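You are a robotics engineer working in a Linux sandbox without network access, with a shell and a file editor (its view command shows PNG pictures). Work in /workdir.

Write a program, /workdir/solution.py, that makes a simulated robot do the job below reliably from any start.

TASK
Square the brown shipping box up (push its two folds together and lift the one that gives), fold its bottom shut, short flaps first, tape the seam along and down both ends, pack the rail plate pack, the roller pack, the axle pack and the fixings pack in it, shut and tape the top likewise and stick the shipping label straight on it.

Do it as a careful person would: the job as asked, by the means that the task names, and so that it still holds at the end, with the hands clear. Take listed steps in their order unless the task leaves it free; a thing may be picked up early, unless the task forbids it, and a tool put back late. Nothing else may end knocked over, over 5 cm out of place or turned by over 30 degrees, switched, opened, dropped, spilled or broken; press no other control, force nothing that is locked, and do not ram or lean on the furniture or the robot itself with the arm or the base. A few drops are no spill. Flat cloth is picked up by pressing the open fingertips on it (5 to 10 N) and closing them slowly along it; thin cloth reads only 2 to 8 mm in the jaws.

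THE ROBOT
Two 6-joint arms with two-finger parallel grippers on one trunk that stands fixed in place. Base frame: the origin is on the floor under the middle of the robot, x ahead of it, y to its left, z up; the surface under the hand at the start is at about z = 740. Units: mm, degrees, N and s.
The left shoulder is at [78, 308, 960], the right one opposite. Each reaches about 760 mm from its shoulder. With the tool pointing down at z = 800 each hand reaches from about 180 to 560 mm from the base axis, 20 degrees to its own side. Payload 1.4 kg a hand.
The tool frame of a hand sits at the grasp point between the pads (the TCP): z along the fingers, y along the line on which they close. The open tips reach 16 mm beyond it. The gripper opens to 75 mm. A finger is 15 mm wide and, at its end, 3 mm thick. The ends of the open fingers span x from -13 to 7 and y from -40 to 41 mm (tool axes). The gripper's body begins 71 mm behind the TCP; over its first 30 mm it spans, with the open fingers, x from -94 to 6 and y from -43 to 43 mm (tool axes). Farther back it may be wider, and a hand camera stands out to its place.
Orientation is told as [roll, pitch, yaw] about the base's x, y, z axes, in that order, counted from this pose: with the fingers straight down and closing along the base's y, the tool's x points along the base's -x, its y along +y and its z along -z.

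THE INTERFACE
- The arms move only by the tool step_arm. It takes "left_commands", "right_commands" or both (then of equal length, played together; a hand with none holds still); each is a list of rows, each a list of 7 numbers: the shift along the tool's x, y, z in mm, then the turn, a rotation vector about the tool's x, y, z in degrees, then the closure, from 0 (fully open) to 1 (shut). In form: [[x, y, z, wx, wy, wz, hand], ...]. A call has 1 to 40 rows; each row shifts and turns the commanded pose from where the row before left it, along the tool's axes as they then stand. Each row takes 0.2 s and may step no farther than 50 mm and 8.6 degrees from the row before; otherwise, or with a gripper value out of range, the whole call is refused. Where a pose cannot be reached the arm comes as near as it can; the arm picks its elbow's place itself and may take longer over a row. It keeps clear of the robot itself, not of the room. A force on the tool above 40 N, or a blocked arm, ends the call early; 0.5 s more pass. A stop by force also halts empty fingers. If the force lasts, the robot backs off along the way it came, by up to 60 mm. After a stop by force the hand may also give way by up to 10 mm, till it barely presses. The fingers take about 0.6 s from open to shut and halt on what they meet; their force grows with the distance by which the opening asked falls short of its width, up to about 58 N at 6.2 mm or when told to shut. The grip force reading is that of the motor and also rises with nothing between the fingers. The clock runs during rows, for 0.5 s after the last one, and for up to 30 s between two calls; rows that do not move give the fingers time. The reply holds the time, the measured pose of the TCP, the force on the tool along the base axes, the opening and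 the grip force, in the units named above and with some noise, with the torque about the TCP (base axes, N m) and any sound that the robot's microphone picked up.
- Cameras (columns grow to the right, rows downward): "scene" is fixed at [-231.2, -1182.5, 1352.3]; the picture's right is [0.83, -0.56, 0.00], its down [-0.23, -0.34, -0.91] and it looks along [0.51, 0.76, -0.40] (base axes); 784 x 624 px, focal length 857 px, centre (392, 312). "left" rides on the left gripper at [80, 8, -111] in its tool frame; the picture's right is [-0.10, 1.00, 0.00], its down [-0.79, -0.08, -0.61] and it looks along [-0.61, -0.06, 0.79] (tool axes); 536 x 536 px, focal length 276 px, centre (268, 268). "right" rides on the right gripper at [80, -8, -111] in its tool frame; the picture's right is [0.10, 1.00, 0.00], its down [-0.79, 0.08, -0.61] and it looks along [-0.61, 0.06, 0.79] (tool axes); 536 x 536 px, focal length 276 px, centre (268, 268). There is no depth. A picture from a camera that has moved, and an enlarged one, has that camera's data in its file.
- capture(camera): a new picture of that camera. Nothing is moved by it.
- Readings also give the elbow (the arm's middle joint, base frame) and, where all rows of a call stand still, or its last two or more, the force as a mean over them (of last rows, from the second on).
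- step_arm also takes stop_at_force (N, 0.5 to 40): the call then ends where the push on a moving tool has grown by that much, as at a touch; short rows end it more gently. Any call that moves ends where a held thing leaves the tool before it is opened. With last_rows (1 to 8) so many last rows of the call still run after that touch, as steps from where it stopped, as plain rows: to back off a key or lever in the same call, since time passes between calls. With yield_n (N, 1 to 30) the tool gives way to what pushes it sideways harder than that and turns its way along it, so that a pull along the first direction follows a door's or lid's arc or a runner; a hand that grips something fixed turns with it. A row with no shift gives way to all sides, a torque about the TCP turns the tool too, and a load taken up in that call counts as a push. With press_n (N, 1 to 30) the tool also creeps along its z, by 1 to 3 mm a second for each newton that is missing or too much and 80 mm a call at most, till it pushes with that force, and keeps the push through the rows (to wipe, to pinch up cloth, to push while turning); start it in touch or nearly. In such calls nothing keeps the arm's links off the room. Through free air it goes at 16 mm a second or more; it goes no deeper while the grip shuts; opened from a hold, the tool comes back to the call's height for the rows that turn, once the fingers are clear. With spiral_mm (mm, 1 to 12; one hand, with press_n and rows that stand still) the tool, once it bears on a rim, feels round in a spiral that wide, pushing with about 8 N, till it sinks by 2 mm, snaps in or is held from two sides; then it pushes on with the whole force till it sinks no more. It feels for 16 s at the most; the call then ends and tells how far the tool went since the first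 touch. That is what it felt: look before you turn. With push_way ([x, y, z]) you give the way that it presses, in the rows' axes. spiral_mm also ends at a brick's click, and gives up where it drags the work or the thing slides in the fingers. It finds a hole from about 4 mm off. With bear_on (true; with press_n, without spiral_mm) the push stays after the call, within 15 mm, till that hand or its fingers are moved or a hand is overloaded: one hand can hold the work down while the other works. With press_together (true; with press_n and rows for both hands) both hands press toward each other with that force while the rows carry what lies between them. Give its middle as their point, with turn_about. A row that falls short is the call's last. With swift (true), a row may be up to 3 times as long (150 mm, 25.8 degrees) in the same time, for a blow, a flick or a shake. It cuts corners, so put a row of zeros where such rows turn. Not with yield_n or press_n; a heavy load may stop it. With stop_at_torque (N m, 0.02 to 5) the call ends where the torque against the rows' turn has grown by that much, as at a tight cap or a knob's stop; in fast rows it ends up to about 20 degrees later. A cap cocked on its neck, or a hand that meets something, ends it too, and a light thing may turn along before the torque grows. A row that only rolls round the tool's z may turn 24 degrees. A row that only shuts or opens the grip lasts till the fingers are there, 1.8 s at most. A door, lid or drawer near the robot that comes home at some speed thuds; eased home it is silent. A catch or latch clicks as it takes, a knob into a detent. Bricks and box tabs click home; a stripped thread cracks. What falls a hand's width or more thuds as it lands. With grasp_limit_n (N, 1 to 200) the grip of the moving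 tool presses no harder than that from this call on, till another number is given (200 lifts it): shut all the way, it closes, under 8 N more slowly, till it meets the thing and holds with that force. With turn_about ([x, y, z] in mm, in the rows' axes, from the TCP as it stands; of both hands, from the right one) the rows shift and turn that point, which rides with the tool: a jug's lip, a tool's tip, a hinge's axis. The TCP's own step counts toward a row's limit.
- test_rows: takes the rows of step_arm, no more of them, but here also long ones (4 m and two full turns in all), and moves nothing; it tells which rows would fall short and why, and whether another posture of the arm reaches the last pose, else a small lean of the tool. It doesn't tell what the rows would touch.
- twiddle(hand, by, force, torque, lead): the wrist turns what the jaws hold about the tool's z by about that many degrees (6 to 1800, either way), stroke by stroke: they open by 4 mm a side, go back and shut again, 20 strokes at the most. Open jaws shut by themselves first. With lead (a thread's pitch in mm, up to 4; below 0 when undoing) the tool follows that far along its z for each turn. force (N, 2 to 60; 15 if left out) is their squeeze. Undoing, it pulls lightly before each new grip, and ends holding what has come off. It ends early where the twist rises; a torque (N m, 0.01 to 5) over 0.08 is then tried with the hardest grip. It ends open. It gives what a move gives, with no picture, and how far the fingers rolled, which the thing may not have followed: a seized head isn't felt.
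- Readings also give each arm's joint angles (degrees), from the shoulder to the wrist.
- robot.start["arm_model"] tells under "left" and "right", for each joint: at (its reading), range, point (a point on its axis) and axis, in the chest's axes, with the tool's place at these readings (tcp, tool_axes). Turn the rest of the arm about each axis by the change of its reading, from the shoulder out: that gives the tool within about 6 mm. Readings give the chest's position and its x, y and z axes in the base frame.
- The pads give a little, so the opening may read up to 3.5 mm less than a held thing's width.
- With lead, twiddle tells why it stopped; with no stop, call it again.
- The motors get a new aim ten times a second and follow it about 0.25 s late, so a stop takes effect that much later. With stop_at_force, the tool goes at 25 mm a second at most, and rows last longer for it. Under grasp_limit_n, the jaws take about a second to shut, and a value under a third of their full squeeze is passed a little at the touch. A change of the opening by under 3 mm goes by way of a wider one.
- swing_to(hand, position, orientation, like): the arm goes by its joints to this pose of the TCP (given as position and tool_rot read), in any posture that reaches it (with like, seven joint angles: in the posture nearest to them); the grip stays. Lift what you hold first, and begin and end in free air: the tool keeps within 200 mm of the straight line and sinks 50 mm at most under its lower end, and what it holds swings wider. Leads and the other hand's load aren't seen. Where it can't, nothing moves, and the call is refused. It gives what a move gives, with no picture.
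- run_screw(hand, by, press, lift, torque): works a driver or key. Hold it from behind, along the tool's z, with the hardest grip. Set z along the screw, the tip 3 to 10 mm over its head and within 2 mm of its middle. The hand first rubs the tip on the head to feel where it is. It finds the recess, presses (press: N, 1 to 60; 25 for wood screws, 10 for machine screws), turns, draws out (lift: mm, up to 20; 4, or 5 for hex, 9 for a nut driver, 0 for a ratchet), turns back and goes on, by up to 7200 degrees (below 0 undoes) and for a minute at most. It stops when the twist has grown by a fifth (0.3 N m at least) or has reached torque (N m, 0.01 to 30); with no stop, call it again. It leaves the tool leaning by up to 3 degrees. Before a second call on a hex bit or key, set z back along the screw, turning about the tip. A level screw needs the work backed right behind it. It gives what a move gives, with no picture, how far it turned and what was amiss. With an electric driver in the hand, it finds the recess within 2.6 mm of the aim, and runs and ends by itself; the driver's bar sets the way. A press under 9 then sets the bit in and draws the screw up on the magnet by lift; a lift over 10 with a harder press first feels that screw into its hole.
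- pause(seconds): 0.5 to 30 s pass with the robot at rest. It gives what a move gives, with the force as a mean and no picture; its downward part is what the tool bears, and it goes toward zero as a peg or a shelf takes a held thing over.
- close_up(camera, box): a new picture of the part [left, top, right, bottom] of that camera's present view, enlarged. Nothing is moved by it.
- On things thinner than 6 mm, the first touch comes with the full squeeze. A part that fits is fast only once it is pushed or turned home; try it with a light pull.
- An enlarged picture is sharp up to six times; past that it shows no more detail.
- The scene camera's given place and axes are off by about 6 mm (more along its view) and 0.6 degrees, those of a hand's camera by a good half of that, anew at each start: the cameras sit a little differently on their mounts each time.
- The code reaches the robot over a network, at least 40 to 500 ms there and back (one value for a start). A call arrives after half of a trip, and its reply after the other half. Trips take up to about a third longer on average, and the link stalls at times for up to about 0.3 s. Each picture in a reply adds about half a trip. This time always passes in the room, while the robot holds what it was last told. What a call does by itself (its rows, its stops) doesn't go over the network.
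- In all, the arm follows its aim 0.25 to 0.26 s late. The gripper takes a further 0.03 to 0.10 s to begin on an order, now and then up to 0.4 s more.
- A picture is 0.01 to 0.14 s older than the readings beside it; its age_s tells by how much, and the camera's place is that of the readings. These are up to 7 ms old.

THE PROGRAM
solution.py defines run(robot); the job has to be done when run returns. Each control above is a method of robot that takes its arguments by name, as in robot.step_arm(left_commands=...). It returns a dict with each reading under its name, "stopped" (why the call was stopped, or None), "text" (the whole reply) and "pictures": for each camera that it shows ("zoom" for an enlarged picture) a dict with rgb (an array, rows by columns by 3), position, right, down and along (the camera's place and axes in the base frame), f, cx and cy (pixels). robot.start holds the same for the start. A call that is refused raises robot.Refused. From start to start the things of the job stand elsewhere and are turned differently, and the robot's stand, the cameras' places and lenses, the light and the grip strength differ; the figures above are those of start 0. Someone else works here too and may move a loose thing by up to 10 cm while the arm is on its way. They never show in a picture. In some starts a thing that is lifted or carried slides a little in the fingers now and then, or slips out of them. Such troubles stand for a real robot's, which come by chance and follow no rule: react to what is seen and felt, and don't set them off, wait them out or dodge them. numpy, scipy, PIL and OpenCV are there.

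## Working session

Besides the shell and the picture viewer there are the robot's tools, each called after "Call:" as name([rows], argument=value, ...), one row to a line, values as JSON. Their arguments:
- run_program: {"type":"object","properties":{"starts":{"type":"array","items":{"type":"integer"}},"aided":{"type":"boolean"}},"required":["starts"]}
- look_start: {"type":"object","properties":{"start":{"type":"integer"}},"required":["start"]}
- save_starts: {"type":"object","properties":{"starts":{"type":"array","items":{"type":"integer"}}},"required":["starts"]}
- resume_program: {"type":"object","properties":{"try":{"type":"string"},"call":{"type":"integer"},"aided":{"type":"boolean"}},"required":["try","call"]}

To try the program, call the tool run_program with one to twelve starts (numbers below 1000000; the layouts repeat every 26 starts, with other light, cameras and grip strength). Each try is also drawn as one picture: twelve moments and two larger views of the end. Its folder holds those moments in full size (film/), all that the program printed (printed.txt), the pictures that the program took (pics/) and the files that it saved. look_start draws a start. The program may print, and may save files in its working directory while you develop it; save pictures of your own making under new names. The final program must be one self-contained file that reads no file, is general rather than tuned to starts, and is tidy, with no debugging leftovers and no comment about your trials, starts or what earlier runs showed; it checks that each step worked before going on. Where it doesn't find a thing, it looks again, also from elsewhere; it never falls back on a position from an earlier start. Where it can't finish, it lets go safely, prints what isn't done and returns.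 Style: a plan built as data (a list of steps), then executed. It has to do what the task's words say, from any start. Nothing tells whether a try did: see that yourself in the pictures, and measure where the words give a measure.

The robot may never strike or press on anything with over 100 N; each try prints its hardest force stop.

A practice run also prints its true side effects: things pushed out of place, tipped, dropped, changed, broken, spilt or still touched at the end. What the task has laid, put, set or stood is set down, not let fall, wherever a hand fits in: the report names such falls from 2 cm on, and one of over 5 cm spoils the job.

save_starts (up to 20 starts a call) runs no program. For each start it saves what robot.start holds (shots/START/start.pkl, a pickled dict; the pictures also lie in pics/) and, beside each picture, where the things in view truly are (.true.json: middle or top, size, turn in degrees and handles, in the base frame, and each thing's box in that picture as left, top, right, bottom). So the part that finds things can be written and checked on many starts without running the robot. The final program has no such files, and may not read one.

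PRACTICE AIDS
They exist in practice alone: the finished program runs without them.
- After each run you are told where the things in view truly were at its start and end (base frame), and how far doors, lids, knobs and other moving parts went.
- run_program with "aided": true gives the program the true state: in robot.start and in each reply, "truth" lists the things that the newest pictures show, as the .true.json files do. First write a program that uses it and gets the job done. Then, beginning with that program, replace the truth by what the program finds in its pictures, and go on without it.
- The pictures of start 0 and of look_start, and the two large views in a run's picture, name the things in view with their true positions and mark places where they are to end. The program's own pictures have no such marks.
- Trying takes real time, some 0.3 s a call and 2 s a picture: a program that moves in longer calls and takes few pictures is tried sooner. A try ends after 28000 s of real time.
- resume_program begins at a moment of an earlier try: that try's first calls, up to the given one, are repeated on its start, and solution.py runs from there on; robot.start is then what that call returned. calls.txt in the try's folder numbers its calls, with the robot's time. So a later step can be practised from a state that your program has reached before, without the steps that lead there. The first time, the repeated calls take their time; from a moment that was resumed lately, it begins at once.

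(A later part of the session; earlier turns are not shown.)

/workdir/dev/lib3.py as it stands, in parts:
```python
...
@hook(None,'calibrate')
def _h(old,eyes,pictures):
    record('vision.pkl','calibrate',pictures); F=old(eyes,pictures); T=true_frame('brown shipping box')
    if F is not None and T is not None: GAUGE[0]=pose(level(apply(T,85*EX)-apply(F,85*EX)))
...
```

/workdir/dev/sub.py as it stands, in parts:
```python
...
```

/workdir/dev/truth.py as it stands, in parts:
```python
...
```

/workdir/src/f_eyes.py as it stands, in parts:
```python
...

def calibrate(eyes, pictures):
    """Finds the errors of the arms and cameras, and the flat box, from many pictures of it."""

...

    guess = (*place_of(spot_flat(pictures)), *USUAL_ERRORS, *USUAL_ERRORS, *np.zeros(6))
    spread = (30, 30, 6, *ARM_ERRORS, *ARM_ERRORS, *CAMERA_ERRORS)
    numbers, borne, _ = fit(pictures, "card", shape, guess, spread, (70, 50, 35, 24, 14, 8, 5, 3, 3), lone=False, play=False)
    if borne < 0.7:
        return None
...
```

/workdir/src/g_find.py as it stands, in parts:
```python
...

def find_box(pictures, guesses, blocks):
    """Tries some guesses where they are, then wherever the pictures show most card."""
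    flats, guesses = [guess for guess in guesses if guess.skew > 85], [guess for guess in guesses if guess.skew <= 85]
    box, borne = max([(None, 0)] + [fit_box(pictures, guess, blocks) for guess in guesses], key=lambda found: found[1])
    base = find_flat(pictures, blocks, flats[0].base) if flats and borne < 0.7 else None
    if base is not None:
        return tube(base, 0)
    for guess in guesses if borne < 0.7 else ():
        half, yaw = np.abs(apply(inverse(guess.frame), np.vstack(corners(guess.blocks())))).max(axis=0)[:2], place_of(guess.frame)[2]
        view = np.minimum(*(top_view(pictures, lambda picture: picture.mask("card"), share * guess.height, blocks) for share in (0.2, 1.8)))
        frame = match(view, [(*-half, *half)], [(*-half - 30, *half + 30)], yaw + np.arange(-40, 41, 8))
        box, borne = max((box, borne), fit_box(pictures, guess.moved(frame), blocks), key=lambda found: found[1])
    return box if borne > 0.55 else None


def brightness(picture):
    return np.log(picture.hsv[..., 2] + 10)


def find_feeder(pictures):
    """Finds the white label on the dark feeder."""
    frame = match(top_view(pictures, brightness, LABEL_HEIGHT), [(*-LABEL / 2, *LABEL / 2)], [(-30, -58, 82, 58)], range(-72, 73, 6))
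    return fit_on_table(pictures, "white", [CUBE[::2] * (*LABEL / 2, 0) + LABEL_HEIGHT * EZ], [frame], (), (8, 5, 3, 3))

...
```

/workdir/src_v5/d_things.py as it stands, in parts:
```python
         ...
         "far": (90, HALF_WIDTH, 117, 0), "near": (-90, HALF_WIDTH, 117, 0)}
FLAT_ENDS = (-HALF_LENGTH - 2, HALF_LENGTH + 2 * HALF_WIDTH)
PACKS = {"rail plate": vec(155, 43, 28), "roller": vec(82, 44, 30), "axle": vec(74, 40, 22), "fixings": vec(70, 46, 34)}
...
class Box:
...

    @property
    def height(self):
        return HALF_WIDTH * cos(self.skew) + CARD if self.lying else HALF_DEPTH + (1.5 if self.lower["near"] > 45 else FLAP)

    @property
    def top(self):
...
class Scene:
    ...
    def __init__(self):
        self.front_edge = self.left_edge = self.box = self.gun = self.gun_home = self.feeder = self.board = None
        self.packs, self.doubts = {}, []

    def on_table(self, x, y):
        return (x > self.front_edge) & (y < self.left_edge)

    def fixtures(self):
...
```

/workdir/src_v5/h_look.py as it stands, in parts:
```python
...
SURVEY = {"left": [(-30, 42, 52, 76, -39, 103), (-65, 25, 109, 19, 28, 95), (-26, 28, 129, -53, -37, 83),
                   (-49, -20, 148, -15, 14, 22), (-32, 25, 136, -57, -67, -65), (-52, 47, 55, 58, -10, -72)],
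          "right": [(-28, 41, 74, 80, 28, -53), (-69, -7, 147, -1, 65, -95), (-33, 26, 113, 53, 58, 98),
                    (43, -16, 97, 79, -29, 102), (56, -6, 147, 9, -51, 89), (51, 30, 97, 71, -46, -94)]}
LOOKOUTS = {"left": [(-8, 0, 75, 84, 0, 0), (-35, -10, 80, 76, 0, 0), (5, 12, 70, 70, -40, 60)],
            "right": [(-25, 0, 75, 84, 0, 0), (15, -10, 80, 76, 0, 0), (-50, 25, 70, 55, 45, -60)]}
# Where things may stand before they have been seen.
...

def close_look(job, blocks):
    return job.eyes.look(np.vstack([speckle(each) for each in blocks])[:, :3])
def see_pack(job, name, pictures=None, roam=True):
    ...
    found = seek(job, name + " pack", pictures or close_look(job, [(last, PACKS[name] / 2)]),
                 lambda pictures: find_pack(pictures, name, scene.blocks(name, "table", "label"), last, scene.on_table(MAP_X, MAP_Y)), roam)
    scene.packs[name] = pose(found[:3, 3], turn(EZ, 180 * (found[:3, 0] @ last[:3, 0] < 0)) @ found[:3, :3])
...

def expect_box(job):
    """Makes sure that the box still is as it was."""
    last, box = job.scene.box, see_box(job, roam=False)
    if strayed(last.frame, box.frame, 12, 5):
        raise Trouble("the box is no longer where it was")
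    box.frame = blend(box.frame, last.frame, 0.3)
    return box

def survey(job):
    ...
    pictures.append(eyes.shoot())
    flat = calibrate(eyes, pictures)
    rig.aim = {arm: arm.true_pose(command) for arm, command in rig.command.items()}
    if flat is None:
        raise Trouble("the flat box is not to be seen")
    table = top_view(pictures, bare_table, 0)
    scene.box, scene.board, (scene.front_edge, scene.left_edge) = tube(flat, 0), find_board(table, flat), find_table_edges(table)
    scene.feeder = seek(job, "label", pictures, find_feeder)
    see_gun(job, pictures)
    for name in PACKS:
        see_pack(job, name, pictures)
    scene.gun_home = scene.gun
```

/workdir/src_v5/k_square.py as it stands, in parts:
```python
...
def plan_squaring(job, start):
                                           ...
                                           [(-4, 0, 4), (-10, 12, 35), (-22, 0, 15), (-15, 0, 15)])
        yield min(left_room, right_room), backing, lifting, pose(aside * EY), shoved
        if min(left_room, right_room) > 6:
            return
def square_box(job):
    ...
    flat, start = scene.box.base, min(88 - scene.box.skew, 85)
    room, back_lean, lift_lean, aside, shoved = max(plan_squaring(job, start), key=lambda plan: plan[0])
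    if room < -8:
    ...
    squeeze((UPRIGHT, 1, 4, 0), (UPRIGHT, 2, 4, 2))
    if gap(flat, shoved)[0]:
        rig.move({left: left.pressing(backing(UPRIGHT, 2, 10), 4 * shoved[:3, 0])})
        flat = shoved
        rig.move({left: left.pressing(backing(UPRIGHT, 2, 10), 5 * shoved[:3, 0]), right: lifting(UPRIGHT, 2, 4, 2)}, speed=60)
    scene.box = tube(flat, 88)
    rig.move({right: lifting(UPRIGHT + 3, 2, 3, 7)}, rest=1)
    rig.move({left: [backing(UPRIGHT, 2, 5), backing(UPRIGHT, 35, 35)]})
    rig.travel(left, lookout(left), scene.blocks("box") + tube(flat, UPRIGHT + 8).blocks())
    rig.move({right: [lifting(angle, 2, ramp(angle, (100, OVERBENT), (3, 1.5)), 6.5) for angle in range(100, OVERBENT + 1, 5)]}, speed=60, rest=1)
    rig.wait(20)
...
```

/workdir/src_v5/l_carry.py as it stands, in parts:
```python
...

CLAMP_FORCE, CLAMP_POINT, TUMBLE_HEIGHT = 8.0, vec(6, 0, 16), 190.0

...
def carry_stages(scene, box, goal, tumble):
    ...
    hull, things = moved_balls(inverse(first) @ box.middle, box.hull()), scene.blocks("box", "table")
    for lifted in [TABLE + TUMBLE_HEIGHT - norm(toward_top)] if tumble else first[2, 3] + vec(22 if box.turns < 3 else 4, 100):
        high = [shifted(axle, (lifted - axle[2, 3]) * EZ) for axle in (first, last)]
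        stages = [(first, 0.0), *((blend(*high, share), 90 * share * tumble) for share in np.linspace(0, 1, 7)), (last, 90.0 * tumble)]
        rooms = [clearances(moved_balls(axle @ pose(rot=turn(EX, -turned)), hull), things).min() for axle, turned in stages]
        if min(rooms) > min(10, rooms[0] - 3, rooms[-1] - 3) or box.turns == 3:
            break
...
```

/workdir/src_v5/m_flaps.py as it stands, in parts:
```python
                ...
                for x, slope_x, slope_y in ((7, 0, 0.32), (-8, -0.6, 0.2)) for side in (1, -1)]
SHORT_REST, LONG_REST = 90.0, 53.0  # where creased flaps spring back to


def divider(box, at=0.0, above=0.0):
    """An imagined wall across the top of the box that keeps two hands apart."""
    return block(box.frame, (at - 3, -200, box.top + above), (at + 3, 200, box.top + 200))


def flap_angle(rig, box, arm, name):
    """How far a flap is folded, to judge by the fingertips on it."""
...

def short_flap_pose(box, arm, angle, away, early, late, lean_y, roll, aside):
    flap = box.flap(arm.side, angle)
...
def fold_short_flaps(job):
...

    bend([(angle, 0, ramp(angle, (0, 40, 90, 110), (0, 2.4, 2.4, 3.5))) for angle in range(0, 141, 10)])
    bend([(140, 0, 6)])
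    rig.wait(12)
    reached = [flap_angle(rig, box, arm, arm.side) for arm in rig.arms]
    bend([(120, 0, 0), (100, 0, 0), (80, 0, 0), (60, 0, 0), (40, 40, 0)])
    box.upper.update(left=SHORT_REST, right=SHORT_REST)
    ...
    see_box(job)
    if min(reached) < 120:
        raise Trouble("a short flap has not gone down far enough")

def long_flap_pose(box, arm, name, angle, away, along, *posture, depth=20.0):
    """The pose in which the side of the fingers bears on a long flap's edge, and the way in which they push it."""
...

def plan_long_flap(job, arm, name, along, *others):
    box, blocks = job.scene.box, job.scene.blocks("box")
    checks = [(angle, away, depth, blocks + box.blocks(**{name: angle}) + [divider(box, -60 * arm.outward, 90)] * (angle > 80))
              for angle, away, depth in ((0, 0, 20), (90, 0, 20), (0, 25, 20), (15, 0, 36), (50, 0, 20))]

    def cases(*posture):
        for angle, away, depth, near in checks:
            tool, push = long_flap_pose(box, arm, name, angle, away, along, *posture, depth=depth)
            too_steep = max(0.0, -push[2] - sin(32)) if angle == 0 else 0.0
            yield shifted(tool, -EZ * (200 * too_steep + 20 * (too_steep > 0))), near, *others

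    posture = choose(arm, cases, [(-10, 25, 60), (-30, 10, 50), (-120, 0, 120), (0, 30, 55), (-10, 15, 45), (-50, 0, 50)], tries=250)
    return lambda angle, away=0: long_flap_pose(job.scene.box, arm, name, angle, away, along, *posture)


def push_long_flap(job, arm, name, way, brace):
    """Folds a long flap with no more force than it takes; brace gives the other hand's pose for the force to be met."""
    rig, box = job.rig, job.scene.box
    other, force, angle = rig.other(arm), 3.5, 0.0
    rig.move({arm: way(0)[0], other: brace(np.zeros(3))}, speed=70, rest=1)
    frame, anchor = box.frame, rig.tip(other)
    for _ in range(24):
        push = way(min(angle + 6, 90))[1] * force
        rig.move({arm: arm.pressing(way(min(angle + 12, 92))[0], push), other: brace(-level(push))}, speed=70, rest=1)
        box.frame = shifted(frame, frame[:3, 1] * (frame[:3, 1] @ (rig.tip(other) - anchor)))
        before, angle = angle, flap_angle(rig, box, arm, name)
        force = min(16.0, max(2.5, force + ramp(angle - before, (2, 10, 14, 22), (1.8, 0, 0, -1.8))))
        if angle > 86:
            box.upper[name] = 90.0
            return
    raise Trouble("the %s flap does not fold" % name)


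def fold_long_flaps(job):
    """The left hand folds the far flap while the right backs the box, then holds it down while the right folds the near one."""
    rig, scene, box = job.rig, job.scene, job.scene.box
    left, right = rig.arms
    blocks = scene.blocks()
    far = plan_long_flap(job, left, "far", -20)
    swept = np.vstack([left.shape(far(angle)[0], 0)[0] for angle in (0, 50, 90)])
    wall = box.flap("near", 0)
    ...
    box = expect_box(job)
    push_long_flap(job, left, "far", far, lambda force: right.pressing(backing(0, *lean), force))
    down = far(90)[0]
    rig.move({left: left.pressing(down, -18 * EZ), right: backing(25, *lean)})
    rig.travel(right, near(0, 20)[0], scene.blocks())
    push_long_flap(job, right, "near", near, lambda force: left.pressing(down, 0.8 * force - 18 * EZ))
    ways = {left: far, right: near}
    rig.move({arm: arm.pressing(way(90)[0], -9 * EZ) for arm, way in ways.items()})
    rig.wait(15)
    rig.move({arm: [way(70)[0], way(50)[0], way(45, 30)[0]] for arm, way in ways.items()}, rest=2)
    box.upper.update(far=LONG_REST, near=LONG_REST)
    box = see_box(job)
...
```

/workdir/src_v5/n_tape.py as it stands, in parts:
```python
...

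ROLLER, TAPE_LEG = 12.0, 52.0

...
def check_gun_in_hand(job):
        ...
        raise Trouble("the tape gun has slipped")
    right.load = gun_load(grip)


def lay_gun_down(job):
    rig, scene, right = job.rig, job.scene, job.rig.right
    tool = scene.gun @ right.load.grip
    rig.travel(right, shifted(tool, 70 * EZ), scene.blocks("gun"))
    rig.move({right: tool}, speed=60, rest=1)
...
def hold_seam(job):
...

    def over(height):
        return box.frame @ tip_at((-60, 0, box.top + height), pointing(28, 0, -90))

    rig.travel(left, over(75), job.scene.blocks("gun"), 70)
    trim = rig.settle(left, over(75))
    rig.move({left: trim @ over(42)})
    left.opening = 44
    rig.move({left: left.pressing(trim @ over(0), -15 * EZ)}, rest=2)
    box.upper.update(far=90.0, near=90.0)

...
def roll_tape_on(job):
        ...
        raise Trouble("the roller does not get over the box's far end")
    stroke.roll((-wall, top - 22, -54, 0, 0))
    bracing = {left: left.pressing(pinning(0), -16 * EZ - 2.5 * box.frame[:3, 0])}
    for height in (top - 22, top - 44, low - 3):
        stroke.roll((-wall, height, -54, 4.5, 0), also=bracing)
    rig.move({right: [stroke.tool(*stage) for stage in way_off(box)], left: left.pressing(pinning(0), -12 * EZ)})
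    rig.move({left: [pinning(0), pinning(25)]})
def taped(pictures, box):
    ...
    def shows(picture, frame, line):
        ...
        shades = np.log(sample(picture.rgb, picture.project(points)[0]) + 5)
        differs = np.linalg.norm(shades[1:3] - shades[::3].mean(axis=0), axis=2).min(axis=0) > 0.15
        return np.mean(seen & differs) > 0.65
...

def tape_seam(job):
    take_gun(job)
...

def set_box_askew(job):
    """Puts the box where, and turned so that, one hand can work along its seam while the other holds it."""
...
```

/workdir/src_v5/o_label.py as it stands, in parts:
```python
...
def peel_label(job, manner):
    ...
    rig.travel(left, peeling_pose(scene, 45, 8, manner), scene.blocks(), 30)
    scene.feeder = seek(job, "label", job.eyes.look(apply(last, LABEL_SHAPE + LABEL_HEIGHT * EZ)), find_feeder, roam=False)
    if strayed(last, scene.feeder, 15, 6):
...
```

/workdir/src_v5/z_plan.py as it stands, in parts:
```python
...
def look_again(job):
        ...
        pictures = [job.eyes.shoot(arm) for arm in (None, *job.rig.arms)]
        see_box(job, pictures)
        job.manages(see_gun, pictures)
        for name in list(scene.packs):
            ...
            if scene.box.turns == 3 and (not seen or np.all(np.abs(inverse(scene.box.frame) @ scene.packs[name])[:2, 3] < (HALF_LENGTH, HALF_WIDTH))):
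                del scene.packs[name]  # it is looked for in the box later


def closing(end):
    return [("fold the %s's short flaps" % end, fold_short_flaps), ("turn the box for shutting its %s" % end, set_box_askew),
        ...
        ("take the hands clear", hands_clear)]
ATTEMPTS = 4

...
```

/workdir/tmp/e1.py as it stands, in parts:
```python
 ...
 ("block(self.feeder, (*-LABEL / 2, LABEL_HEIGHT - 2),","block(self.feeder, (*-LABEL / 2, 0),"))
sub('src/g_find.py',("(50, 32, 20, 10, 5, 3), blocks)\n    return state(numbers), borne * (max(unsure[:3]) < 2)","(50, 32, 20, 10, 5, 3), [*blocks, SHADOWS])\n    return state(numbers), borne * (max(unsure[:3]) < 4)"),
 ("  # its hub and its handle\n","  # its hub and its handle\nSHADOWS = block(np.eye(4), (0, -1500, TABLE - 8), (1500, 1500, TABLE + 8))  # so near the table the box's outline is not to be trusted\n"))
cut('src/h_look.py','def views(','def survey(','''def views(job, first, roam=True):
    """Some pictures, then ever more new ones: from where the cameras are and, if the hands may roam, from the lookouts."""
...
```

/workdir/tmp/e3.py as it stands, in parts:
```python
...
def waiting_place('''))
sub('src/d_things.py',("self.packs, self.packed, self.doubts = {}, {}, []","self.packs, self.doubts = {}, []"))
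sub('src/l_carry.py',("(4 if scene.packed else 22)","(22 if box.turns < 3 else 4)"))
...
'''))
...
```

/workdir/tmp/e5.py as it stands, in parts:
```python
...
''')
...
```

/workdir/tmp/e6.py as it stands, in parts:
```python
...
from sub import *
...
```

```bash
cd /workdir && cat tmp/te.txt; python3 - <<'E'
import sys; sys.path.insert(0,'dev')
from sub import *
# --- vision
cut('src/g_find.py','def find_box','def brightness','''def find_box(pictures, guesses, blocks):
    """Tries some guesses, the likeliest first, where they are and then wherever the pictures show most card."""

    def tried(guess, frame):
        box, borne = fit_box(pictures, guess.moved(frame), blocks)
        return borne - 0.15 * strayed(guess.frame, box.frame, 30, 10) - 0.04 * (guess is not guesses[0]), box

    def spot(guess):
        half = np.abs(apply(inverse(guess.frame), np.vstack(corners(guess.blocks())))).max(axis=0)[:2]
        view = np.minimum(*(top_view(pictures, lambda picture: picture.mask("card"), share * guess.height, blocks) for share in (0.2, 1.8)))
        return match(view, [(*-half, *half)], [(*-half - 30, *half + 30)], place_of(guess.frame)[2] + np.arange(-40, 41, 8))

    flats, others = [guess for guess in guesses if guess.skew > 85], [guess for guess in guesses if guess.skew <= 85]
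    found = [(0.53, None)] + [tried(guess, guess.frame) for guess in others]
    if max(merit for merit, _ in found) < 0.65:
        base = find_flat(pictures, blocks, flats[0].base) if flats else None
        if base is not None:
            return tube(base, 0)
        found += [tried(guess, spot(guess)) for guess in others]
    return max(found, key=lambda pair: pair[0])[1]


''')
sub('src/g_find.py',('def find_feeder(pictures):','def find_feeder(pictures, area):'),('range(-72, 73, 6))','range(-72, 73, 6), area)'))
sub('src/f_eyes.py',('def calibrate(eyes, pictures):','def calibrate(eyes, pictures, blocks=()):'),('5, 3, 3), lone=False, play=False)\n','5, 3, 3), blocks, lone=False, play=False)\n    eyes.rig.aim = {arm: arm.true_pose(command) for arm, command in eyes.rig.command.items()}\n'),
 ('    guess = (*place_of(spot_flat','    shape(vec(0, 0, 0, *USUAL_ERRORS, *USUAL_ERRORS, *np.zeros(6)))\n    guess = (*place_of(spot_flat'))
sub('src/f_eyes.py',('    shape(vec(0, 0, 0, *USUAL_ERRORS, *USUAL_ERRORS, *np.zeros(6)))\n',''))
sub('src/d_things.py',('''    def on_table(self, x, y):
        return (x > self.front_edge) & (y < self.left_edge)
''','''    @property
    def table(self):
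        """Which part of a map is the table."""
        return (MAP_X > self.front_edge) & (MAP_Y < self.left_edge)
'''),('    @property\n    def height(self):','''    def folded(self, short, far, near):
        return Box(self.frame, self.turns, dict(left=short, right=short, far=far, near=near), self.lower, self.skew)

    @property
    def height(self):'''),('self.box = self.gun =','self.box = self.box_home = self.gun ='),
 ('FLAT_ENDS =','SHORT_REST, LONG_REST = 90.0, 53.0  # where creased flaps spring back to\nFOLDS = [(0, 0, 0), (SHORT_REST, 0, 0), (SHORT_REST, LONG_REST, 0), (SHORT_REST, LONG_REST, LONG_REST), (SHORT_REST, 90, 90)]\nFLAT_ENDS ='))
sub('src/m_flaps.py',('SHORT_REST, LONG_REST = 90.0, 53.0  # where creased flaps spring back to\n',''))
sub('src/h_look.py',('scene.on_table(MAP_X, MAP_Y)','scene.table'),
 ('(-52, 47, 55, 58, -10, -72)],','(-52, 47, 55, 58, -10, -72), (19, -10, 113, 80, -41, -90)],'),
 ('(-35, -10, 80, 76, 0, 0), (5, 12, 70, 70, -40, 60)]','(-35, -10, 80, 76, 0, 0), (19, -10, 110, 82, -41, -90), (5, 12, 70, 70, -40, 60)]'),
 ('(15, -10, 80, 76, 0, 0), (-50','(15, -10, 80, 76, 0, 0), (45, -15, 107, 73, -30, -101), (-50'),
 ('''    if strayed(last.frame, box.frame, 12, 5):
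        raise Trouble("the box is no longer where it was")
    box.frame = blend(box.frame, last.frame, 0.3)
''','''    if strayed(last.frame, box.frame, 20, 7):
        raise Trouble("the box is no longer where it was")
'''),
 ('def close_look(','''def peer(job, arm, point, way):
    """A picture of a point by an arm's camera, from as near to one direction as the arm can come."""
    rig, blocks, chance = job.rig, job.scene.blocks(), np.random.default_rng(0)
    others = rig.other(arm).shape(rig.at(rig.other(arm)))[0]
    for spread in np.linspace(0, 0.6, 900):
        out = unit(unit(way) + chance.normal(0, spread, 3))
        tool = pose(point + chance.uniform(230, 360) * out, tool_axes(-out, chance.normal(size=3)) @ turn(EX, -22)) @ inverse(MOUNTS[arm.side])
        if rig.room(arm, tool, blocks, others) > 25:
            rig.travel(arm, tool, blocks)
            break
    return job.eyes.shoot(arm)


def close_look('''))
cut('src/h_look.py','    flat = calibrate(eyes, pictures)',None,'''    flat = calibrate(eyes, pictures)
    if flat is None:
        raise Trouble("the flat box is not to be seen")
    table = top_view(pictures, bare_table, 0)
    scene.box, scene.board, (scene.front_edge, scene.left_edge) = tube(flat, 0), find_board(table, flat), find_table_edges(table)
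    scene.feeder = seek(job, "label", pictures[1:-1], lambda pictures: find_feeder(pictures, scene.table))
    see_gun(job, pictures[1:-1])
    for name in PACKS:
        see_pack(job, name, pictures[1:-1])
    calibrate(eyes, pictures, scene.blocks("box", "table"))  # now it is known what hides parts of the box
    scene.gun_home = scene.gun


''')
sub('src/o_label.py',(', find_feeder, roam=False)',', lambda pictures: find_feeder(pictures, scene.table), roam=False)'))
# --- squaring
sub('src/k_square.py',('pose(aside * EY), shoved\n','pose(aside * EY), shove\n'),('aside, shoved = max(','aside, shove = max('),
 ('    expect_box(job)\n','    flat = expect_box(job).base\n'),
 ('''    if gap(flat, shoved)[0]:
        rig.move({left: left.pressing(backing(UPRIGHT, 2, 10), 4 * shoved[:3, 0])})
        flat = shoved
        rig.move({left: left.pressing(backing(UPRIGHT, 2, 10), 5 * shoved[:3, 0])''','''    if shove:
        rig.move({left: left.pressing(backing(UPRIGHT, 2, 10), 4 * flat[:3, 0])})
        flat = flat @ pose(shove * EX)
        rig.move({left: left.pressing(backing(UPRIGHT, 2, 10), 5 * flat[:3, 0])'''),
 ('''    rig.move({right: lifting(UPRIGHT + 3, 2, 3, 7)}, rest=1)
    rig.move({left: [backing(UPRIGHT, 2, 5), backing(UPRIGHT, 35, 35)]})
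    rig.travel(left, lookout(left), scene.blocks("box") + tube(flat, UPRIGHT + 8).blocks())
    rig.move({right: [lifting(angle, 2, ramp(angle, (100, OVERBENT), (3, 1.5)), 6.5) for angle in range(100, OVERBENT + 1, 5)]}''',
 '''    rig.move({right: [lifting(UPRIGHT + 5, 2, 4.5, 3), lifting(UPRIGHT + 5, 2, 4, 6)]}, rest=1)
    rig.move({left: [backing(UPRIGHT, 2, 5), backing(UPRIGHT, 45, 35)], right: [rig.aim[right], lifting(110, 2, 3.5, 6.5)]})
    rig.travel(left, lookout(left), scene.blocks("box") + tube(flat, 112).blocks())
    rig.move({right: [lifting(angle, 2, ramp(angle, (110, OVERBENT), (3.5, 1.5)), 6.5) for angle in range(110, OVERBENT + 1, 5)]}'''))
# --- carry
sub('src/l_carry.py',('[TABLE + TUMBLE_HEIGHT - norm(toward_top)] if tumble','TABLE + TUMBLE_HEIGHTS - norm(toward_top) if tumble'),
 ('TUMBLE_HEIGHT = 8.0, vec(6, 0, 16), 190.0','TUMBLE_HEIGHTS = 8.0, vec(6, 0, 16), vec(190, 215, 240)'),
 ('''        rooms = [clearances(moved_balls(axle @ pose(rot=turn(EX, -turned)), hull), things).min() for axle, turned in stages]
''','''        rooms = [min(clearances(moved_balls(axle @ pose(rot=turn(EX, lag - turned)), hull), things).min() for lag in (0, 7.5)[:1 + (0 < i < 8) * tumble])
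                 for i, (axle, turned) in enumerate(stages)]
'''),
 ('''    expect_box(job)
''','''    box, scene.box_home = expect_box(job), goal
    stages = carry_stages(scene, box, goal, tumble)[0]
'''))
# --- flaps
cut('src/m_flaps.py','def flap_angle','def short_flap_pose','''def on_flap(rig, box, arm, name):
    """How far a flap is folded, to judge by the fingertips on it, and how far they are from its crease."""
    out, _, up = apply(inverse(box.flap(name, 0)), rig.tip(arm))
    return heading((up, -out)) + heading((math.hypot(out, up), 7)), math.hypot(out, up)


def spread_long_flaps(job):
    """Bends both long flaps outward, against each other, so that the short ones can pass between them."""
    rig, box = job.rig, job.scene.box

    def inside(arm, out, up, force=0):
        tool = box.frame @ tip_at((15 * arm.outward, -out * arm.outward, box.top + up), pointing(-22 * arm.outward, -5 * arm.outward, 85 * arm.outward))
        return arm.pressing(tool, -force * arm.outward * box.frame[:3, 1])

    for arm in rig.arms:
        rig.travel(arm, inside(arm, 52, 105), job.scene.blocks(), 0)
    for stages in ([(52, 62), (82, 62), (100, 58, 3.5)], [(70, 62), (60, 110)]):
        rig.move({arm: [inside(arm, *stage) for stage in stages] for arm in rig.arms}, speed=60, rest=6)


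''')
cut('src/m_flaps.py','    bend([(angle, 0, ramp(angle, (0, 40, 90, 110)','    bend([(140, 0, 6)])','''    def reached():
        return min(on_flap(rig, box, arm, arm.side)[0] for arm in rig.arms)

    bend([(angle, 0, angle * 0.06) for angle in range(0, 41, 10)])
    if reached() < 15:
        bend([(0, 0, 0), (0, 35, 0)])
        spread_long_flaps(job)
        raise Trouble("a short flap is held back")
    bend([(angle, 0, ramp(angle, (90, 110), (2.4, 3.5))) for angle in range(50, 141, 10)])
''')
sub('src/m_flaps.py',('    reached = [flap_angle(rig, box, arm, arm.side) for arm in rig.arms]\n','    deepest = reached()\n'),('if min(reached) < 120','if deepest < 120'))
cut('src/m_flaps.py','def plan_long_flap','def fold_long_flaps','''def plan_long_flap(job, arm, name, along, *others):
    box, blocks = job.scene.box, job.scene.blocks("box")
    checks = [(angle, away, depth, blocks + box.blocks(**{name: angle}) + [divider(box, -60 * arm.outward, 90)] * (angle > 80))
              for angle, away, depth in ((0, 0, 20), (90, 0, 20), (0, 25, 20), (15, 0, 36), (50, 0, 20))]

    def cases(*posture):
        for angle, away, depth, near in checks:
            tool, push = long_flap_pose(box, arm, name, angle, away, depth, along, *posture)
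            too_steep = max(0.0, -push[2] - sin(32)) if angle == 0 else 0.0
            yield shifted(tool, -EZ * (200 * too_steep + 20 * (too_steep > 0))), near, *others

    posture = choose(arm, cases, LONG_POSTURES[name], tries=200)
    return lambda angle, away=0, depth=20: long_flap_pose(job.scene.box, arm, name, angle, away, depth, along, *posture)


def push_long_flap(job, arm, name, way, brace):
    """Folds a long flap with no more force than it takes; brace gives the other hand's pose for the force to be met.

    Tells how far from the flap's edge the fingertips end up."""
    rig, box = job.rig, job.scene.box
    other, force, angle = rig.other(arm), 3.5, ramp(box.upper[name], (10, 50), (0, 40))
    depth = 20 + angle / 6
    rig.move({arm: [way(angle, 15, depth)[0], way(angle, 0, depth)[0]], other: brace(np.zeros(3))}, speed=70, rest=1)
    frame, anchor = box.frame, rig.tip(other)
    for _ in range(20):
        push = way(min(angle + 6, 90))[1] * force
        rig.move({arm: arm.pressing(way(min(angle + 12, 92), 0, depth)[0], push), other: brace(-level(push))}, speed=70, rest=1)
        box.frame = shifted(frame, frame[:3, 1] * (frame[:3, 1] @ (rig.tip(other) - anchor)))
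        before, (angle, radius) = angle, on_flap(rig, box, arm, name)
        force = min(16.0 if angle - before < 22 else 4.5, max(2.5, force + ramp(angle - before, (2, 10, 14, 22), (1.8, 0, 0, -1.8))))
        if radius > FLAP or angle > 105:
            break
        if angle > 86:
            box.upper[name] = 90.0
            return FLAP - radius
    rig.move({arm: [rig.at(arm), shifted(rig.at(arm), (TABLE + box.top + FLAP + 10 - rig.tip(arm)[2]) * EZ)], other: brace(np.zeros(3))})
    raise Trouble("the %s flap does not fold" % name)


''')
sub('src/m_flaps.py',('def long_flap_pose(box, arm, name, angle, away, along, *posture, depth=20.0):','def long_flap_pose(box, arm, name, angle, away, depth, along, *posture):'),
 ('\n\ndef divider','''# Two leans and a roll, as a long flap begins to fold and as it ends; with other rolls its edge would catch in the fingers' hollow.
LONG_POSTURES = {"far": [(15, 39, 55), (-15, -4, 25), (-70, -42, -15), (20, 34, 50), (0, 11, 30), (-35, -12, 15)],
                 "near": [(-10, 10, 35), (10, 28, 45), (-115, -75, -48), (15, 25, 45), (20, 35, 45), (-10, 20, 50)]}


def divider'''),
 ('''    push_long_flap(job, left, "far", far, lambda force: right.pressing(backing(0, *lean), force))
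    down = far(90)[0]
''','''    for last in (False, True):
        depth = push_long_flap(job, left, "far", far, lambda force: right.pressing(backing(0, *lean), force))
        if depth > 18 or last:  # nearer to the seam the fingers would be in the other flap's way
            break
        rig.move({left: [far(angle, away, depth)[0] for angle, away in ((80, 0), (65, 0), (50, 0), (40, 15))]})
    down = far(90, 0, depth)[0]
'''),
 ('''    push_long_flap(job, right, "near", near, lambda force: left.pressing(down, 0.8 * force - 18 * EZ))
    ways = {left: far, right: near}
    rig.move({arm: arm.pressing(way(90)[0], -9 * EZ) for arm, way in ways.items()})
    rig.wait(15)
    rig.move({arm: [way(70)[0], way(50)[0], way(45, 30)[0]] for arm, way in ways.items()}, rest=2)
''','''    holds = {left: (far, depth), right: (near, push_long_flap(job, right, "near", near, lambda force: left.pressing(down, 1.2 * force - 18 * EZ)))}
    rig.move({arm: arm.pressing(way(90, 0, depth)[0], -600 / (FLAP - depth) * EZ) for arm, (way, depth) in holds.items()})
    rig.wait(15)
    rig.move({arm: [way(angle, away, depth)[0] for angle, away in ((70, 0), (50, 0), (45, 30))] for arm, (way, depth) in holds.items()}, rest=2)
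'''),('near(0, 20)[0]','near(0, 24)[0]'))
# --- tape
sub('src/n_tape.py',('12.0, 52.0','12.0, 49.0'),
 ('''    right.load = gun_load(grip)


def lay''','''    right.load = gun_load(grip)
    if strayed(grip, WORKING_GRIP, 25, 8):
        raise Trouble("the tape gun has turned in the fingers")


def lay'''),
 ('''    tool = scene.gun @ right.load.grip
    rig.travel(right, shifted(tool, 70 * EZ), scene.blocks("gun"))''','''    tool = scene.gun @ pose(right.load.grip[:3, 3], WORKING_GRIP[:3, :3])
    rig.travel(right, shifted(tool, (70 + 3 * gap(right.load.grip, WORKING_GRIP)[1]) * EZ), scene.blocks("gun"))'''),
 ('''    def over(height):
        return box.frame @ tip_at((-60, 0, box.top + height), pointing(28, 0, -90))

    rig.travel(left, over(75), job.scene.blocks("gun"), 70)
    trim = rig.settle(left, over(75))
    rig.move({left: trim @ over(42)})
    left.opening = 44
    rig.move({left: left.pressing(trim @ over(0), -15 * EZ)}, rest=2)
''','''    def over(height, along, lean):
        return box.frame @ tip_at((along, 0, box.top + height), pointing(lean, 0, -90))

    manner = choose(left, lambda *manner: [(over(75, *manner), job.scene.blocks("gun", "box"))], [(-75, -60, -55), (24, 28, 45)], 70, tries=30)
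    rig.travel(left, over(75, *manner), job.scene.blocks("gun"), 70)
    trim = rig.settle(left, over(75, *manner))
    rig.move({left: trim @ over(42, *manner)})
    left.opening = 44
    rig.move({left: left.pressing(trim @ over(0, *manner), -15 * EZ)}, rest=2)
'''),
 ('''    stroke.roll((-wall, top - 22, -54, 0, 0))
    bracing = {left: left.pressing(pinning(0), -16 * EZ - 2.5 * box.frame[:3, 0])}
    for height in (top - 22, top - 44, low - 3):
        stroke.roll((-wall, height, -54, 4.5, 0), also=bracing)
''','''    bracing = {left: left.pressing(pinning(0), -16 * EZ - 3.5 * box.frame[:3, 0])}
    too_high = 0.0
    for down, push in ((22, 0), (22, 0), (24, 4.5), (36, 4.5), (TAPE_LEG + 2, 4.5)):
        too_high += stroke.roll((-wall, box.top - down - too_high, -54, push, -push / 4), also=bracing if push else ())[2] - box.top + down
        if too_high > 30:
            raise Trouble("the roller does not go down the box's far end")
'''),
 ('.min(axis=0) > 0.15','.min(axis=0) > 0.08'))
cut('src/n_tape.py','def tape_seam','def set_box_askew','''def seam_is_taped(job):
    box = job.scene.box
    pictures = [peer(job, arm, apply(box.frame, (90 * arm.outward, 0, box.top)), arm.outward * box.frame[:3, 0] + 0.8 * EZ) for arm in job.rig.arms]
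    box = see_box(job, pictures + [job.eyes.shoot()])
    return any(taped(pictures + more, box) for more in views(job, []))


def tape_seam(job):
    upper = job.scene.box.upper
    if min(upper["far"], upper["near"]) < 35:
        fold_long_flaps(job)
    elif min(upper["far"], upper["near"]) > 80 and seam_is_taped(job):
        return
    take_gun(job)
    roll_tape_on(job)
    lay_gun_down(job)
    if not seam_is_taped(job):
        raise Trouble("the tape does not run along the whole seam and down both ends")


''')
sub('src/z_plan.py',('ATTEMPTS = 4','ATTEMPTS = 6'),
 ('        see_box(job, pictures)\n','        scene.doubts += [scene.box.folded(*fold) for fold in FOLDS if not scene.box.lying]\n        see_box(job, pictures)\n'),
 ('''                del scene.packs[name]  # it is looked for in the box later
''','''                del scene.packs[name]  # it is looked for in the box later
        if not scene.box.lying and strayed(scene.box_home, scene.box.frame, 45, 10):
            job.manages(carry_box, scene.box_home)
'''))
sub('dev/lib3.py',("def _h(old,eyes,pictures):\n    record('vision.pkl','calibrate',pictures); F=old(eyes,pictures)","def _h(old,eyes,pictures,*a):\n    record('vision.pkl','calibrate',pictures); F=old(eyes,pictures,*a)"))
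E
cat dev/dry.py | head -60; cat tmp/te.txt
```

```text
30 pack 13 69:slr(-6,33,-2 was -6,31,-2) 114:slrslr(-5,29,0 was -4,28,0) 196:slrslr(6,9,0 was -4,31,0) 224:slrslrslr(-10,49,35 was -10,49,35) 224:slr(-6,30,-2 was -6,30,-2) 224:slr(5,15,2 was -4,28,0) 407:slr(-9,40,0 was -4,31,0) 426:slrslr(-3,20,3 was -9,49,37) 426:slr(-7,33,-1 was -6,30,-1) 426:slr(-4,28,0 was -4,28,0)
41 gun 19 447:slr(7,0,1 was 9,0,1) 460:sr(8,-1,1 was 10,1,1)
36 pack 10 113:sl(8,-2,0 was 9,-2,0) 141:sl(8,-3,0 was 2,-4,0) 538:sl(6,-5,-1 was 6,-5,-1) 555:sl(8,-2,0 was 8,-2,0) 562:slr(7,-3,-1 was 7,-3,-1) 593:sl(9,-1,0 was 8,-1,0) 626:slr(7,-2,0 was 8,-2,0) 658:sl(8,-1,0 was 8,-1,0)
53 pack 18 634:slr(7,-2,-1 was 6,-2,-1)
pack 130 rms new/old [3.58, 8.64, 3.17, 3.52, 9.69, 4.55]
gun 77 rms new/old [3.41, 1.99, 0.71, 3.67, 1.88, 0.74]
# kinematic dry run of the whole plan with perfect sight: python3 dev/dry.py LAYOUT...
exec(open('/workdir/dev/scan.py').read())
import traceback,os
_p=Arm.pressing; NOTES=[]
def pressing(a,tool,*x,**k):
    T=_p(a,tool,*x,**k); v=a.shape(T)[1]
    if v<0: NOTES.append(('press-'+a.side[0],round(v),sys._getframe(1).f_code.co_name))
    return tool
Arm.pressing=pressing; Arm.against_load=lambda a,t,g:t
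_b=best_posture
def best_posture(*a,**k):
    Arm.pressing=_p
    try: return _b(*a,**k)
    finally: Arm.pressing=pressing
def choose(arm,*a,**k):
    p,r=best_posture(arm,*a,**k)
    if r<2: NOTES.append(('choose-'+arm.side[0],round(r),sys._getframe(1).f_code.co_name))
    return p
class Mock:
    class Refused(Exception): pass
    def __init__(s):
        s.r=dict(text='',stopped=None,time=0.); s.A={k:Arm(k) for k in SIDES}; s.T={k:s.A[k].read_pose(lookout(s.A[k])) for k in SIDES}; s.job=None
        for k in SIDES: s.r.update({k+'_width':0,k+'_finger_force':0,k+'_wrist_force':[0,0,0]})
    def step_arm(s,left_commands=None,right_commands=None,**kw):
        g=s.job.rig; f=sys._getframe(2); tag=f.f_code.co_name+':%d'%f.f_lineno*0
        if f.f_code.co_name in('travel','settle','jaws','grip','roll'): f=f.f_back
        tag=f.f_code.co_name
        for i in range(len(left_commands or right_commands)):
            s.r['time']+=.2
            for k,rows in (('left',left_commands),('right',right_commands)):
                if rows: r=rows[i]; s.T[k]=s.T[k]@small_pose(r[:6]); s.r[k+'_width']=75*(1-r[6])
            if i%2: continue
            sh={A.side:A.shape(A.true_pose(s.T[A.side])) for A in g.arms}
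            bl=s.job.scene.blocks(*[A.load.name for A in g.arms],'label','box' if tag in('carry_box','square_box','bend','push_long_flap','squeeze') else '')
            for k,v in (('reach-l',sh['left'][1]),('reach-r',sh['right'][1]),('arms',between(sh['left'][0][:ARM_COUNT],sh['right'][0])),*[('hit-'+k[0],clearances(sh[k][0][FINGER_COUNT:ARM_COUNT],bl).min()) for k in SIDES],
                        *[('load-'+k[0],clearances(sh[k][0],s.job.scene.fixtures()).min()) for k in SIDES]):
                if v<0: NOTES.append((k,round(v),tag))
        s.r['time']+=.7
        return s.pause(0)
    def pause(s,seconds):
        s.r['time']+=seconds
        for k in SIDES:
            s.r[k+'_position']=list(s.T[k][:3,3]); s.r[k+'_tool_rot']=list(Rotation.from_matrix(s.T[k][:3,:3]@TOOL_DOWN).as_euler('xyz',degrees=True))
        return dict(s.r)
see_pack=lambda job,name,*a,**k:job.scene.packs[name]
see_gun=lambda job,*a,**k:job.scene.gun
PLAN=[s for s in PLAN if s[1] not in(centre_in_box,check_label)]
_d=draw_gun_nearer
def draw_gun_nearer(job): _d(job); job.scene.gun=job.scene.gun@pose((-80,50,0),turn(EZ,-22))@pose((80,-50,0))
check_pack_in_hand=check_gun_in_hand=check_label=lambda *a:None
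see_box=lambda job,*a,**k:job.scene.box
seek=lambda job,*a,**k:job.scene.feeder
taped=fit_on_table=lambda *a,**k:True
views=lambda *a:[0]
label_in_fingers=lambda job: job.rig.at(job.rig.left)@inverse(job.rig.left.load.grip)@pose(114*EX)
_g=Rig.grip
def grip(g,arm,f):
    _g(g,arm,f); l=sys._getframe(1).f_locals; arm.opening=l.get('width',22 if 'side' not in l else 2)-2; return arm.opening
Rig.grip=grip
_r=Stroke.roll
30 pack 13 69:slr(-6,33,-2 was -6,31,-2) 114:slrslr(-5,29,0 was -4,28,0) 196:slrslr(6,9,0 was -4,31,0) 224:slrslrslr(-10,49,35 was -10,49,35) 224:slr(-6,30,-2 was -6,30,-2) 224:slr(5,15,2 was -4,28,0) 407:slr(-9,40,0 was -4,31,0) 426:slrslr(-3,20,3 was -9,49,37) 426:slr(-7,33,-1 was -6,30,-1) 426:slr(-4,28,0 was -4,28,0)
41 gun 19 447:slr(7,0,1 was 9,0,1) 460:sr(8,-1,1 was 10,1,1)
36 pack 10 113:sl(8,-2,0 was 9,-2,0) 141:sl(8,-3,0 was 2,-4,0) 538:sl(6,-5,-1 was 6,-5,-1) 555:sl(8,-2,0 was 8,-2,0) 562:slr(7,-3,-1 was 7,-3,-1) 593:sl(9,-1,0 was 8,-1,0) 626:slr(7,-2,0 was 8,-2,0) 658:sl(8,-1,0 was 8,-1,0)
53 pack 18 634:slr(7,-2,-1 was 6,-2,-1)
pack 130 rms new/old [3.58, 8.64, 3.17, 3.52, 9.69, 4.55]
gun 77 rms new/old [3.41, 1.99, 0.71, 3.67, 1.88, 0.74]
```

```bash
cd /workdir && sed -n 60,100p dev/dry.py
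```

```text
_r=Stroke.roll
def roll(s,*st,**k):
    p=_r(s,*st,**k)
    return p-(10*(p[2]>s.scene.box.top+8 and p[0]>130),0,5*(p[0]<-145))
Stroke.roll=roll
def dry_job(n):
    m=Mock(); job=m.job=NS(rig=Rig(m),scene=layout(n).scene,eyes=NS(shoot=lambda *a:0,look=lambda *a:0)); return job
def dry_step(job,text,f,*a):
    NOTES.clear(); t=time.time(); t0=job.rig.reply['time']; err=''
    try: f(job,*a)
    except Trouble as e: err='TROUBLE %s @%s'%(e,[x.name for x in traceback.extract_tb(e.__traceback__)][-3:])
    w={}
    for k,v,tag in NOTES: w[k+'@'+tag]=min(v,w.get(k+'@'+tag,99))
    return w,err,job.rig.reply['time']-t0,time.time()-t
if __name__=='__main__' and 'dry' in sys.argv[0]:
  for n in map(int,sys.argv[1:]):
    job=dry_job(n); T=time.time(); places=[]
    for text,*step in PLAN[1:]:
        w,err,st,ct=dry_step(job,text,*step); b=tuple(int(v) for v in place_of(job.scene.box.frame).round())
        if b not in places[-1:]: places.append(b)
        if w or err or os.environ.get('V'): print(' ',n,text[:24],w,err,*(['%d+%ds'%(st,ct)] if os.environ.get('V') else []))
        if err: break
    print(n,'sim %d cpu %d'%(job.rig.reply['time'],time.time()-T),*places,flush=True)
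```

```bash
cd /workdir && python3 - <<'E'
import sys; sys.path.insert(0,'dev')
from sub import *
sub('dev/dry.py',('views=lambda *a:[0]','views=lambda *a:[[]]\n_fs=fold_short_flaps\ndef _both(job): spread_long_flaps(job); _fs(job)\nPLAN=[(s[0],_both) if s[1] is _fs and "top" in s[0] else s for s in PLAN]'),
("eyes=NS(shoot=lambda *a:0,","eyes=NS(shoot=lambda *a:a and sys._getframe(1).f_code.co_name=='peer' and NOTES.append(('peer'+str(apply(inverse(job.scene.box.frame),(job.rig.at(a[0])@MOUNTS[a[0].side])[:3,3]).round()),0,'')),"))
E
(python3 dev/dry.py 12 15 17 18 19 > tmp/d1.txt 2>&1 &) ; python3 dev/dry.py 20 21 23 24 25 > tmp/d2.txt 2>&1; sleep 20; cat tmp/d1.txt tmp/d2.txt | cut -c1-260
```

```text
  12 square the box up {'hit-l@square_box': -11, 'load-l@square_box': -11} 
  12 tape the bottom {'peer[-271.   -0.  335.]@': 0, 'peer[ 249. -125.  364.]@': 0} 
  12 put the roller pack in {'choose-l@plan_lowering': 2} 
  12 put the axle pack in {} TROUBLE there is no free way for the left arm @['dry_step', 'put_in_box', 'travel']
12 sim 514 cpu 59 (458, -368, -84) (450, -286, -84) (350, -40, -84) (395, -135, -57) (350, -40, -84)
  15 tape the bottom {'peer[-271.   -0.  335.]@': 0, 'peer[187. -77. 410.]@': 0} 
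  15 put the roller pack in {} TROUBLE there is no free way for the left arm @['set_pack_aside', 'take_pack', 'travel']
15 sim 401 cpu 40 (514, -167, -95) (522, -86, -95) (453, -20, -92) (453, -150, -57) (423, 0, -92)
(made-up scene)
  17 tape the bottom {'peer[-271.   -0.  335.]@': 0, 'peer[187. -77. 410.]@': 0} 
  17 fold the top's short fla {} TROUBLE there is no free way for the right arm @['_both', 'spread_long_flaps', 'travel']
17 sim 534 cpu 33 (509, -211, -83) (499, -130, -83) (424, -20, -92) (424, -150, -57) (424, 0, -92)
(made-up scene)
  18 move the packs out of th {} TROUBLE there is no free way for the left arm @['set_pack_aside', 'take_pack', 'travel']
18 sim 42 cpu 13 (345, -250, -90)
(made-up scene)
  19 tape the bottom {'peer[-271.   -0.  335.]@': 0, 'peer[187. -77. 410.]@': 0} 
  19 fold the top's short fla {} TROUBLE there is no free way for the right arm @['_both', 'spread_long_flaps', 'travel']
19 sim 553 cpu 38 (495, -250, -90) (495, -198, -90) (404, -20, -92) (404, -150, -57) (404, 0, -92)
(made-up scene)
  20 square the box up {'press-r@lifting': -13} 
  20 tape the bottom {'peer[-271.   -0.  335.]@': 0, 'peer[187. -77. 410.]@': 0} 
  20 fold the top's short fla {} TROUBLE there is no free way for the right arm @['_both', 'spread_long_flaps', 'travel']
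20 sim 577 cpu 40 (512, -283, -91) (511, -321, -91) (431, -20, -92) (431, -150, -57) (431, 0, -92)
(made-up scene)
  21 square the box up {'press-r@lifting': -11} 
  21 tape the bottom {'peer[-271.    0.  335.]@': 0, 'peer[187. -77. 410.]@': 0} 
  21 fold the top's short fla {} TROUBLE there is no free way for the right arm @['_both', 'spread_long_flaps', 'travel']
21 sim 542 cpu 37 (522, -199, -63) (484, -126, -63) (382, -20, -92) (382, -150, -57) (382, 0, -92)
(made-up scene)
  23 move the packs out of th {} TROUBLE no hand can take the axle pack @['dry_step', 'clear_work_place', 'set_pack_aside']
23 sim 43 cpu 11 (381, -339, -83)
(made-up scene)
  24 tape the bottom {'peer[-271.    0.  335.]@': 0, 'peer[187. -77. 410.]@': 0} 
  24 fold the top's short fla {} TROUBLE there is no free way for the right arm @['_both', 'spread_long_flaps', 'travel']
24 sim 533 cpu 45 (420, -256, -72) (395, -178, -72) (365, -20, -92) (380, -150, -57) (380, -40, -92)
(made-up scene)
  25 tape the bottom {'peer[-271.    0.  335.]@': 0, 'peer[187. -77. 410.]@': 0} 
  25 fold the top's short fla {} TROUBLE there is no free way for the right arm @['_both', 'spread_long_flaps', 'travel']
25 sim 546 cpu 53 (395, -300, -90) (395, -248, -90) (365, -20, -92) (380, -150, -57) (380, -20, -92)
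```

```bash
cd /workdir && cat >> dev/lib3.py <<'E'
def explain(g,arm,goal,blocks):
    out=[]; o=g.other(arm).shape(g.at(g.other(arm)))[0]
    for e in (g.aim[arm],goal):
        b,sp=arm.shape(e); c=clearances(b,blocks); k=int(c.argmin()); B=min(blocks,key=lambda x:clearances(b[k:k+1],[x])[0])
        out.append('[q%s spare%d ball%d:%d vs %s other%d]'%(I(arm.joints(e)-arm.errors[:6]),sp,k,c[k],I(B[1]),between(b,o)))
    return ' '.join(out)
@hook(Rig,'travel')
def _h(old,g,arm,goal,blocks,*a):
    try: old(g,arm,goal,blocks,*a)
    except Trouble as t:
        if 'free way' in str(t): log('!! why',explain(g,arm,goal,blocks))
        raise
E
python3 - <<'E'
import sys; sys.path.insert(0,'dev')
from sub import *
sub('dev/dry.py',('def dry_job(n):','''_s=open('/workdir/dev/lib3.py').read(); exec(_s[_s.index('def explain'):_s.index("@hook(Rig,'travel')")]); I=lambda v: ','.join('%d' % round(x) for x in v)
_t=Rig.travel
def travel(g,arm,goal,blocks,*a):
    try: _t(g,arm,goal,blocks,*a)
    except Trouble as t: raise Trouble('no way '+explain(g,arm,goal,blocks))
Rig.travel=travel
def dry_job(n):'''),("lambda *a:a and sys._getframe(1).f_code.co_name=='peer' and NOTES.append(('peer'+str(apply(inverse(job.scene.box.frame),(job.rig.at(a[0])@MOUNTS[a[0].side])[:3,3]).round()),0,''))","lambda *a:0"),
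("if f.f_code.co_name in('travel','settle','jaws','grip','roll'): f=f.f_back","while f.f_code.co_name in('travel','settle','jaws','grip','roll'): f=f.f_back"))
E
(python3 dev/dry.py 12 18 > tmp/d1.txt 2>&1 &) ; python3 dev/dry.py 15 17 > tmp/d2.txt 2>&1; sleep 5; cat tmp/d1.txt tmp/d2.txt | cut -c1-300; sed -n 1,40p dev/scan.py | cut -c1-220
```

```text
  12 square the box up {'hit-l@square_box': -11, 'load-l@square_box': -11} 
  12 put the roller pack in {'choose-l@plan_lowering': 2} 
  12 put the axle pack in {} TROUBLE no way [q6,56,61,59,0,0 spare19 ball39:48 vs 280,450,31 other450] [q-55,43,46,81,3,29 spare7 ball39:48 vs 280,450,31 other8] @['dry_step', 'put_in_box', 'travel']
12 sim 514 cpu 66 (458, -368, -84) (450, -286, -84) (350, -40, -84) (395, -135, -57) (350, -40, -84)
(made-up scene)
  18 move the packs out of th {} TROUBLE no way [q6,35,100,48,0,0 spare40 ball3:33 vs 78,22,14 other67] [q-22,28,109,35,5,-43 spare53 ball0:36 vs 35,23,17 other-46] @['set_pack_aside', 'take_pack', 'travel']
18 sim 42 cpu 17 (345, -250, -90)
  15 put the roller pack in {} TROUBLE no way [q-41,47,39,80,-7,50 spare4 ball39:48 vs 280,450,31 other122] [q-13,38,94,33,-9,-13 spare54 ball13:-1 vs 2,82,42 other366] @['set_pack_aside', 'take_pack', 'travel']
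15 sim 401 cpu 36 (514, -167, -95) (522, -86, -95) (453, -20, -92) (453, -150, -57) (423, 0, -92)
(made-up scene)
  17 fold the top's short fla {} TROUBLE no way [q15,-10,80,76,0,0 spare12 ball39:48 vs 280,450,31 other209] [q38,32,68,70,20,-42 spare17 ball0:37 vs 2,117,42 other-32] @['_both', 'spread_long_flaps', 'travel']
17 sim 534 cpu 50 (509, -211, -83) (499, -130, -83) (424, -20, -92) (424, -150, -57) (424, 0, -92)
import sys,glob,time; sys.path.insert(0,'/workdir/dev')
exec(''.join(open(f).read() for f in sorted(glob.glob('/workdir/src/*.py'))))
from truth import *
np.set_printoptions(precision=1,suppress=True,linewidth=170)
from types import SimpleNamespace as NS
def fake():
    l,r=Arm('left'),Arm('right'); return NS(rig=NS(arms=(l,r),left=l,right=r),scene=Scene())
def layout(n):
    j=fake(); t=truth(n); s=j.scene; s.left_edge=392
    if 'brown shipping box' in t: b=t['brown shipping box']; s.flat=flat_pose(*b['centre'][:2],740,b['yaw'])
    else: b=t['brown shipping box inside']; s.flat=flat_pose(*b['top'][:2],740,b['yaw'])@pose((0,45,0))
    b=t['shipping label']; s.feeder=flat_pose(*b['centre'][:2],740,b['yaw']+90)
    s.packs={k:flat_pose(*t[k+' pack']['centre'],t[k+' pack']['yaw']) for k in PACKS}
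    lo=min([apply(s.flat,[(u,-136,0) for u in(-120,290)])[:,0].min()]+[apply(F,CUBE*PACKS[k]/2)[:,0].min() for k,F in s.packs.items()]); s.front_edge=lo-10
    s.board=flat_pose(apply(s.flat,[(u,136,0) for u in(-120,290)])[:,0].max()+40,apply(s.flat,(85,0,0))[1]+60,740,-3)
    s.gun=flat_pose(*(apply(s.flat,(290,0,0))[:2]+(190,-170)),769,5)
    s.box=tube(s.flat,0); s.gun_home=s.gun; s.board[0,3]=max(s.board[0,3],*[F[0,3]+75 for F in s.packs.values() if F[1,3]<-30],0)
    s.board[1,3]=min(s.board[1,3],s.feeder[1,3]-290) if s.feeder[0,3]+90>s.board[0,3] else s.board[1,3]
    return j
_layout=layout
def layout(n):
    import pickle
    from st import items
    def unplain(o):
        if isinstance(o,tuple):
            if o[0]=='np': return np.array(o[1]) if o[1]!=[] else np.zeros((0,4))
            x=object.__new__(globals()[o[0]]); x.__dict__.update(unplain(o[1])); return x
        if isinstance(o,dict): return {k:unplain(v) for k,v in o.items()}
        return [unplain(v) for v in o] if isinstance(o,list) else o
    for f in sorted(glob.glob('/workdir/runs/*/state.pkl'))[::-1]:
        if int(f.split('start')[1].split('/')[0])%26==n and int(f.split('/')[3][:3])>=57:
            for st in items(f):
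                s=unplain(st[2])
                if s.gun_home is not None:
                    if st[0]>140: break
                    j=fake(); j.scene.__dict__.update(s.__dict__); return j
    print('(made-up scene)'); return _layout(n)
```

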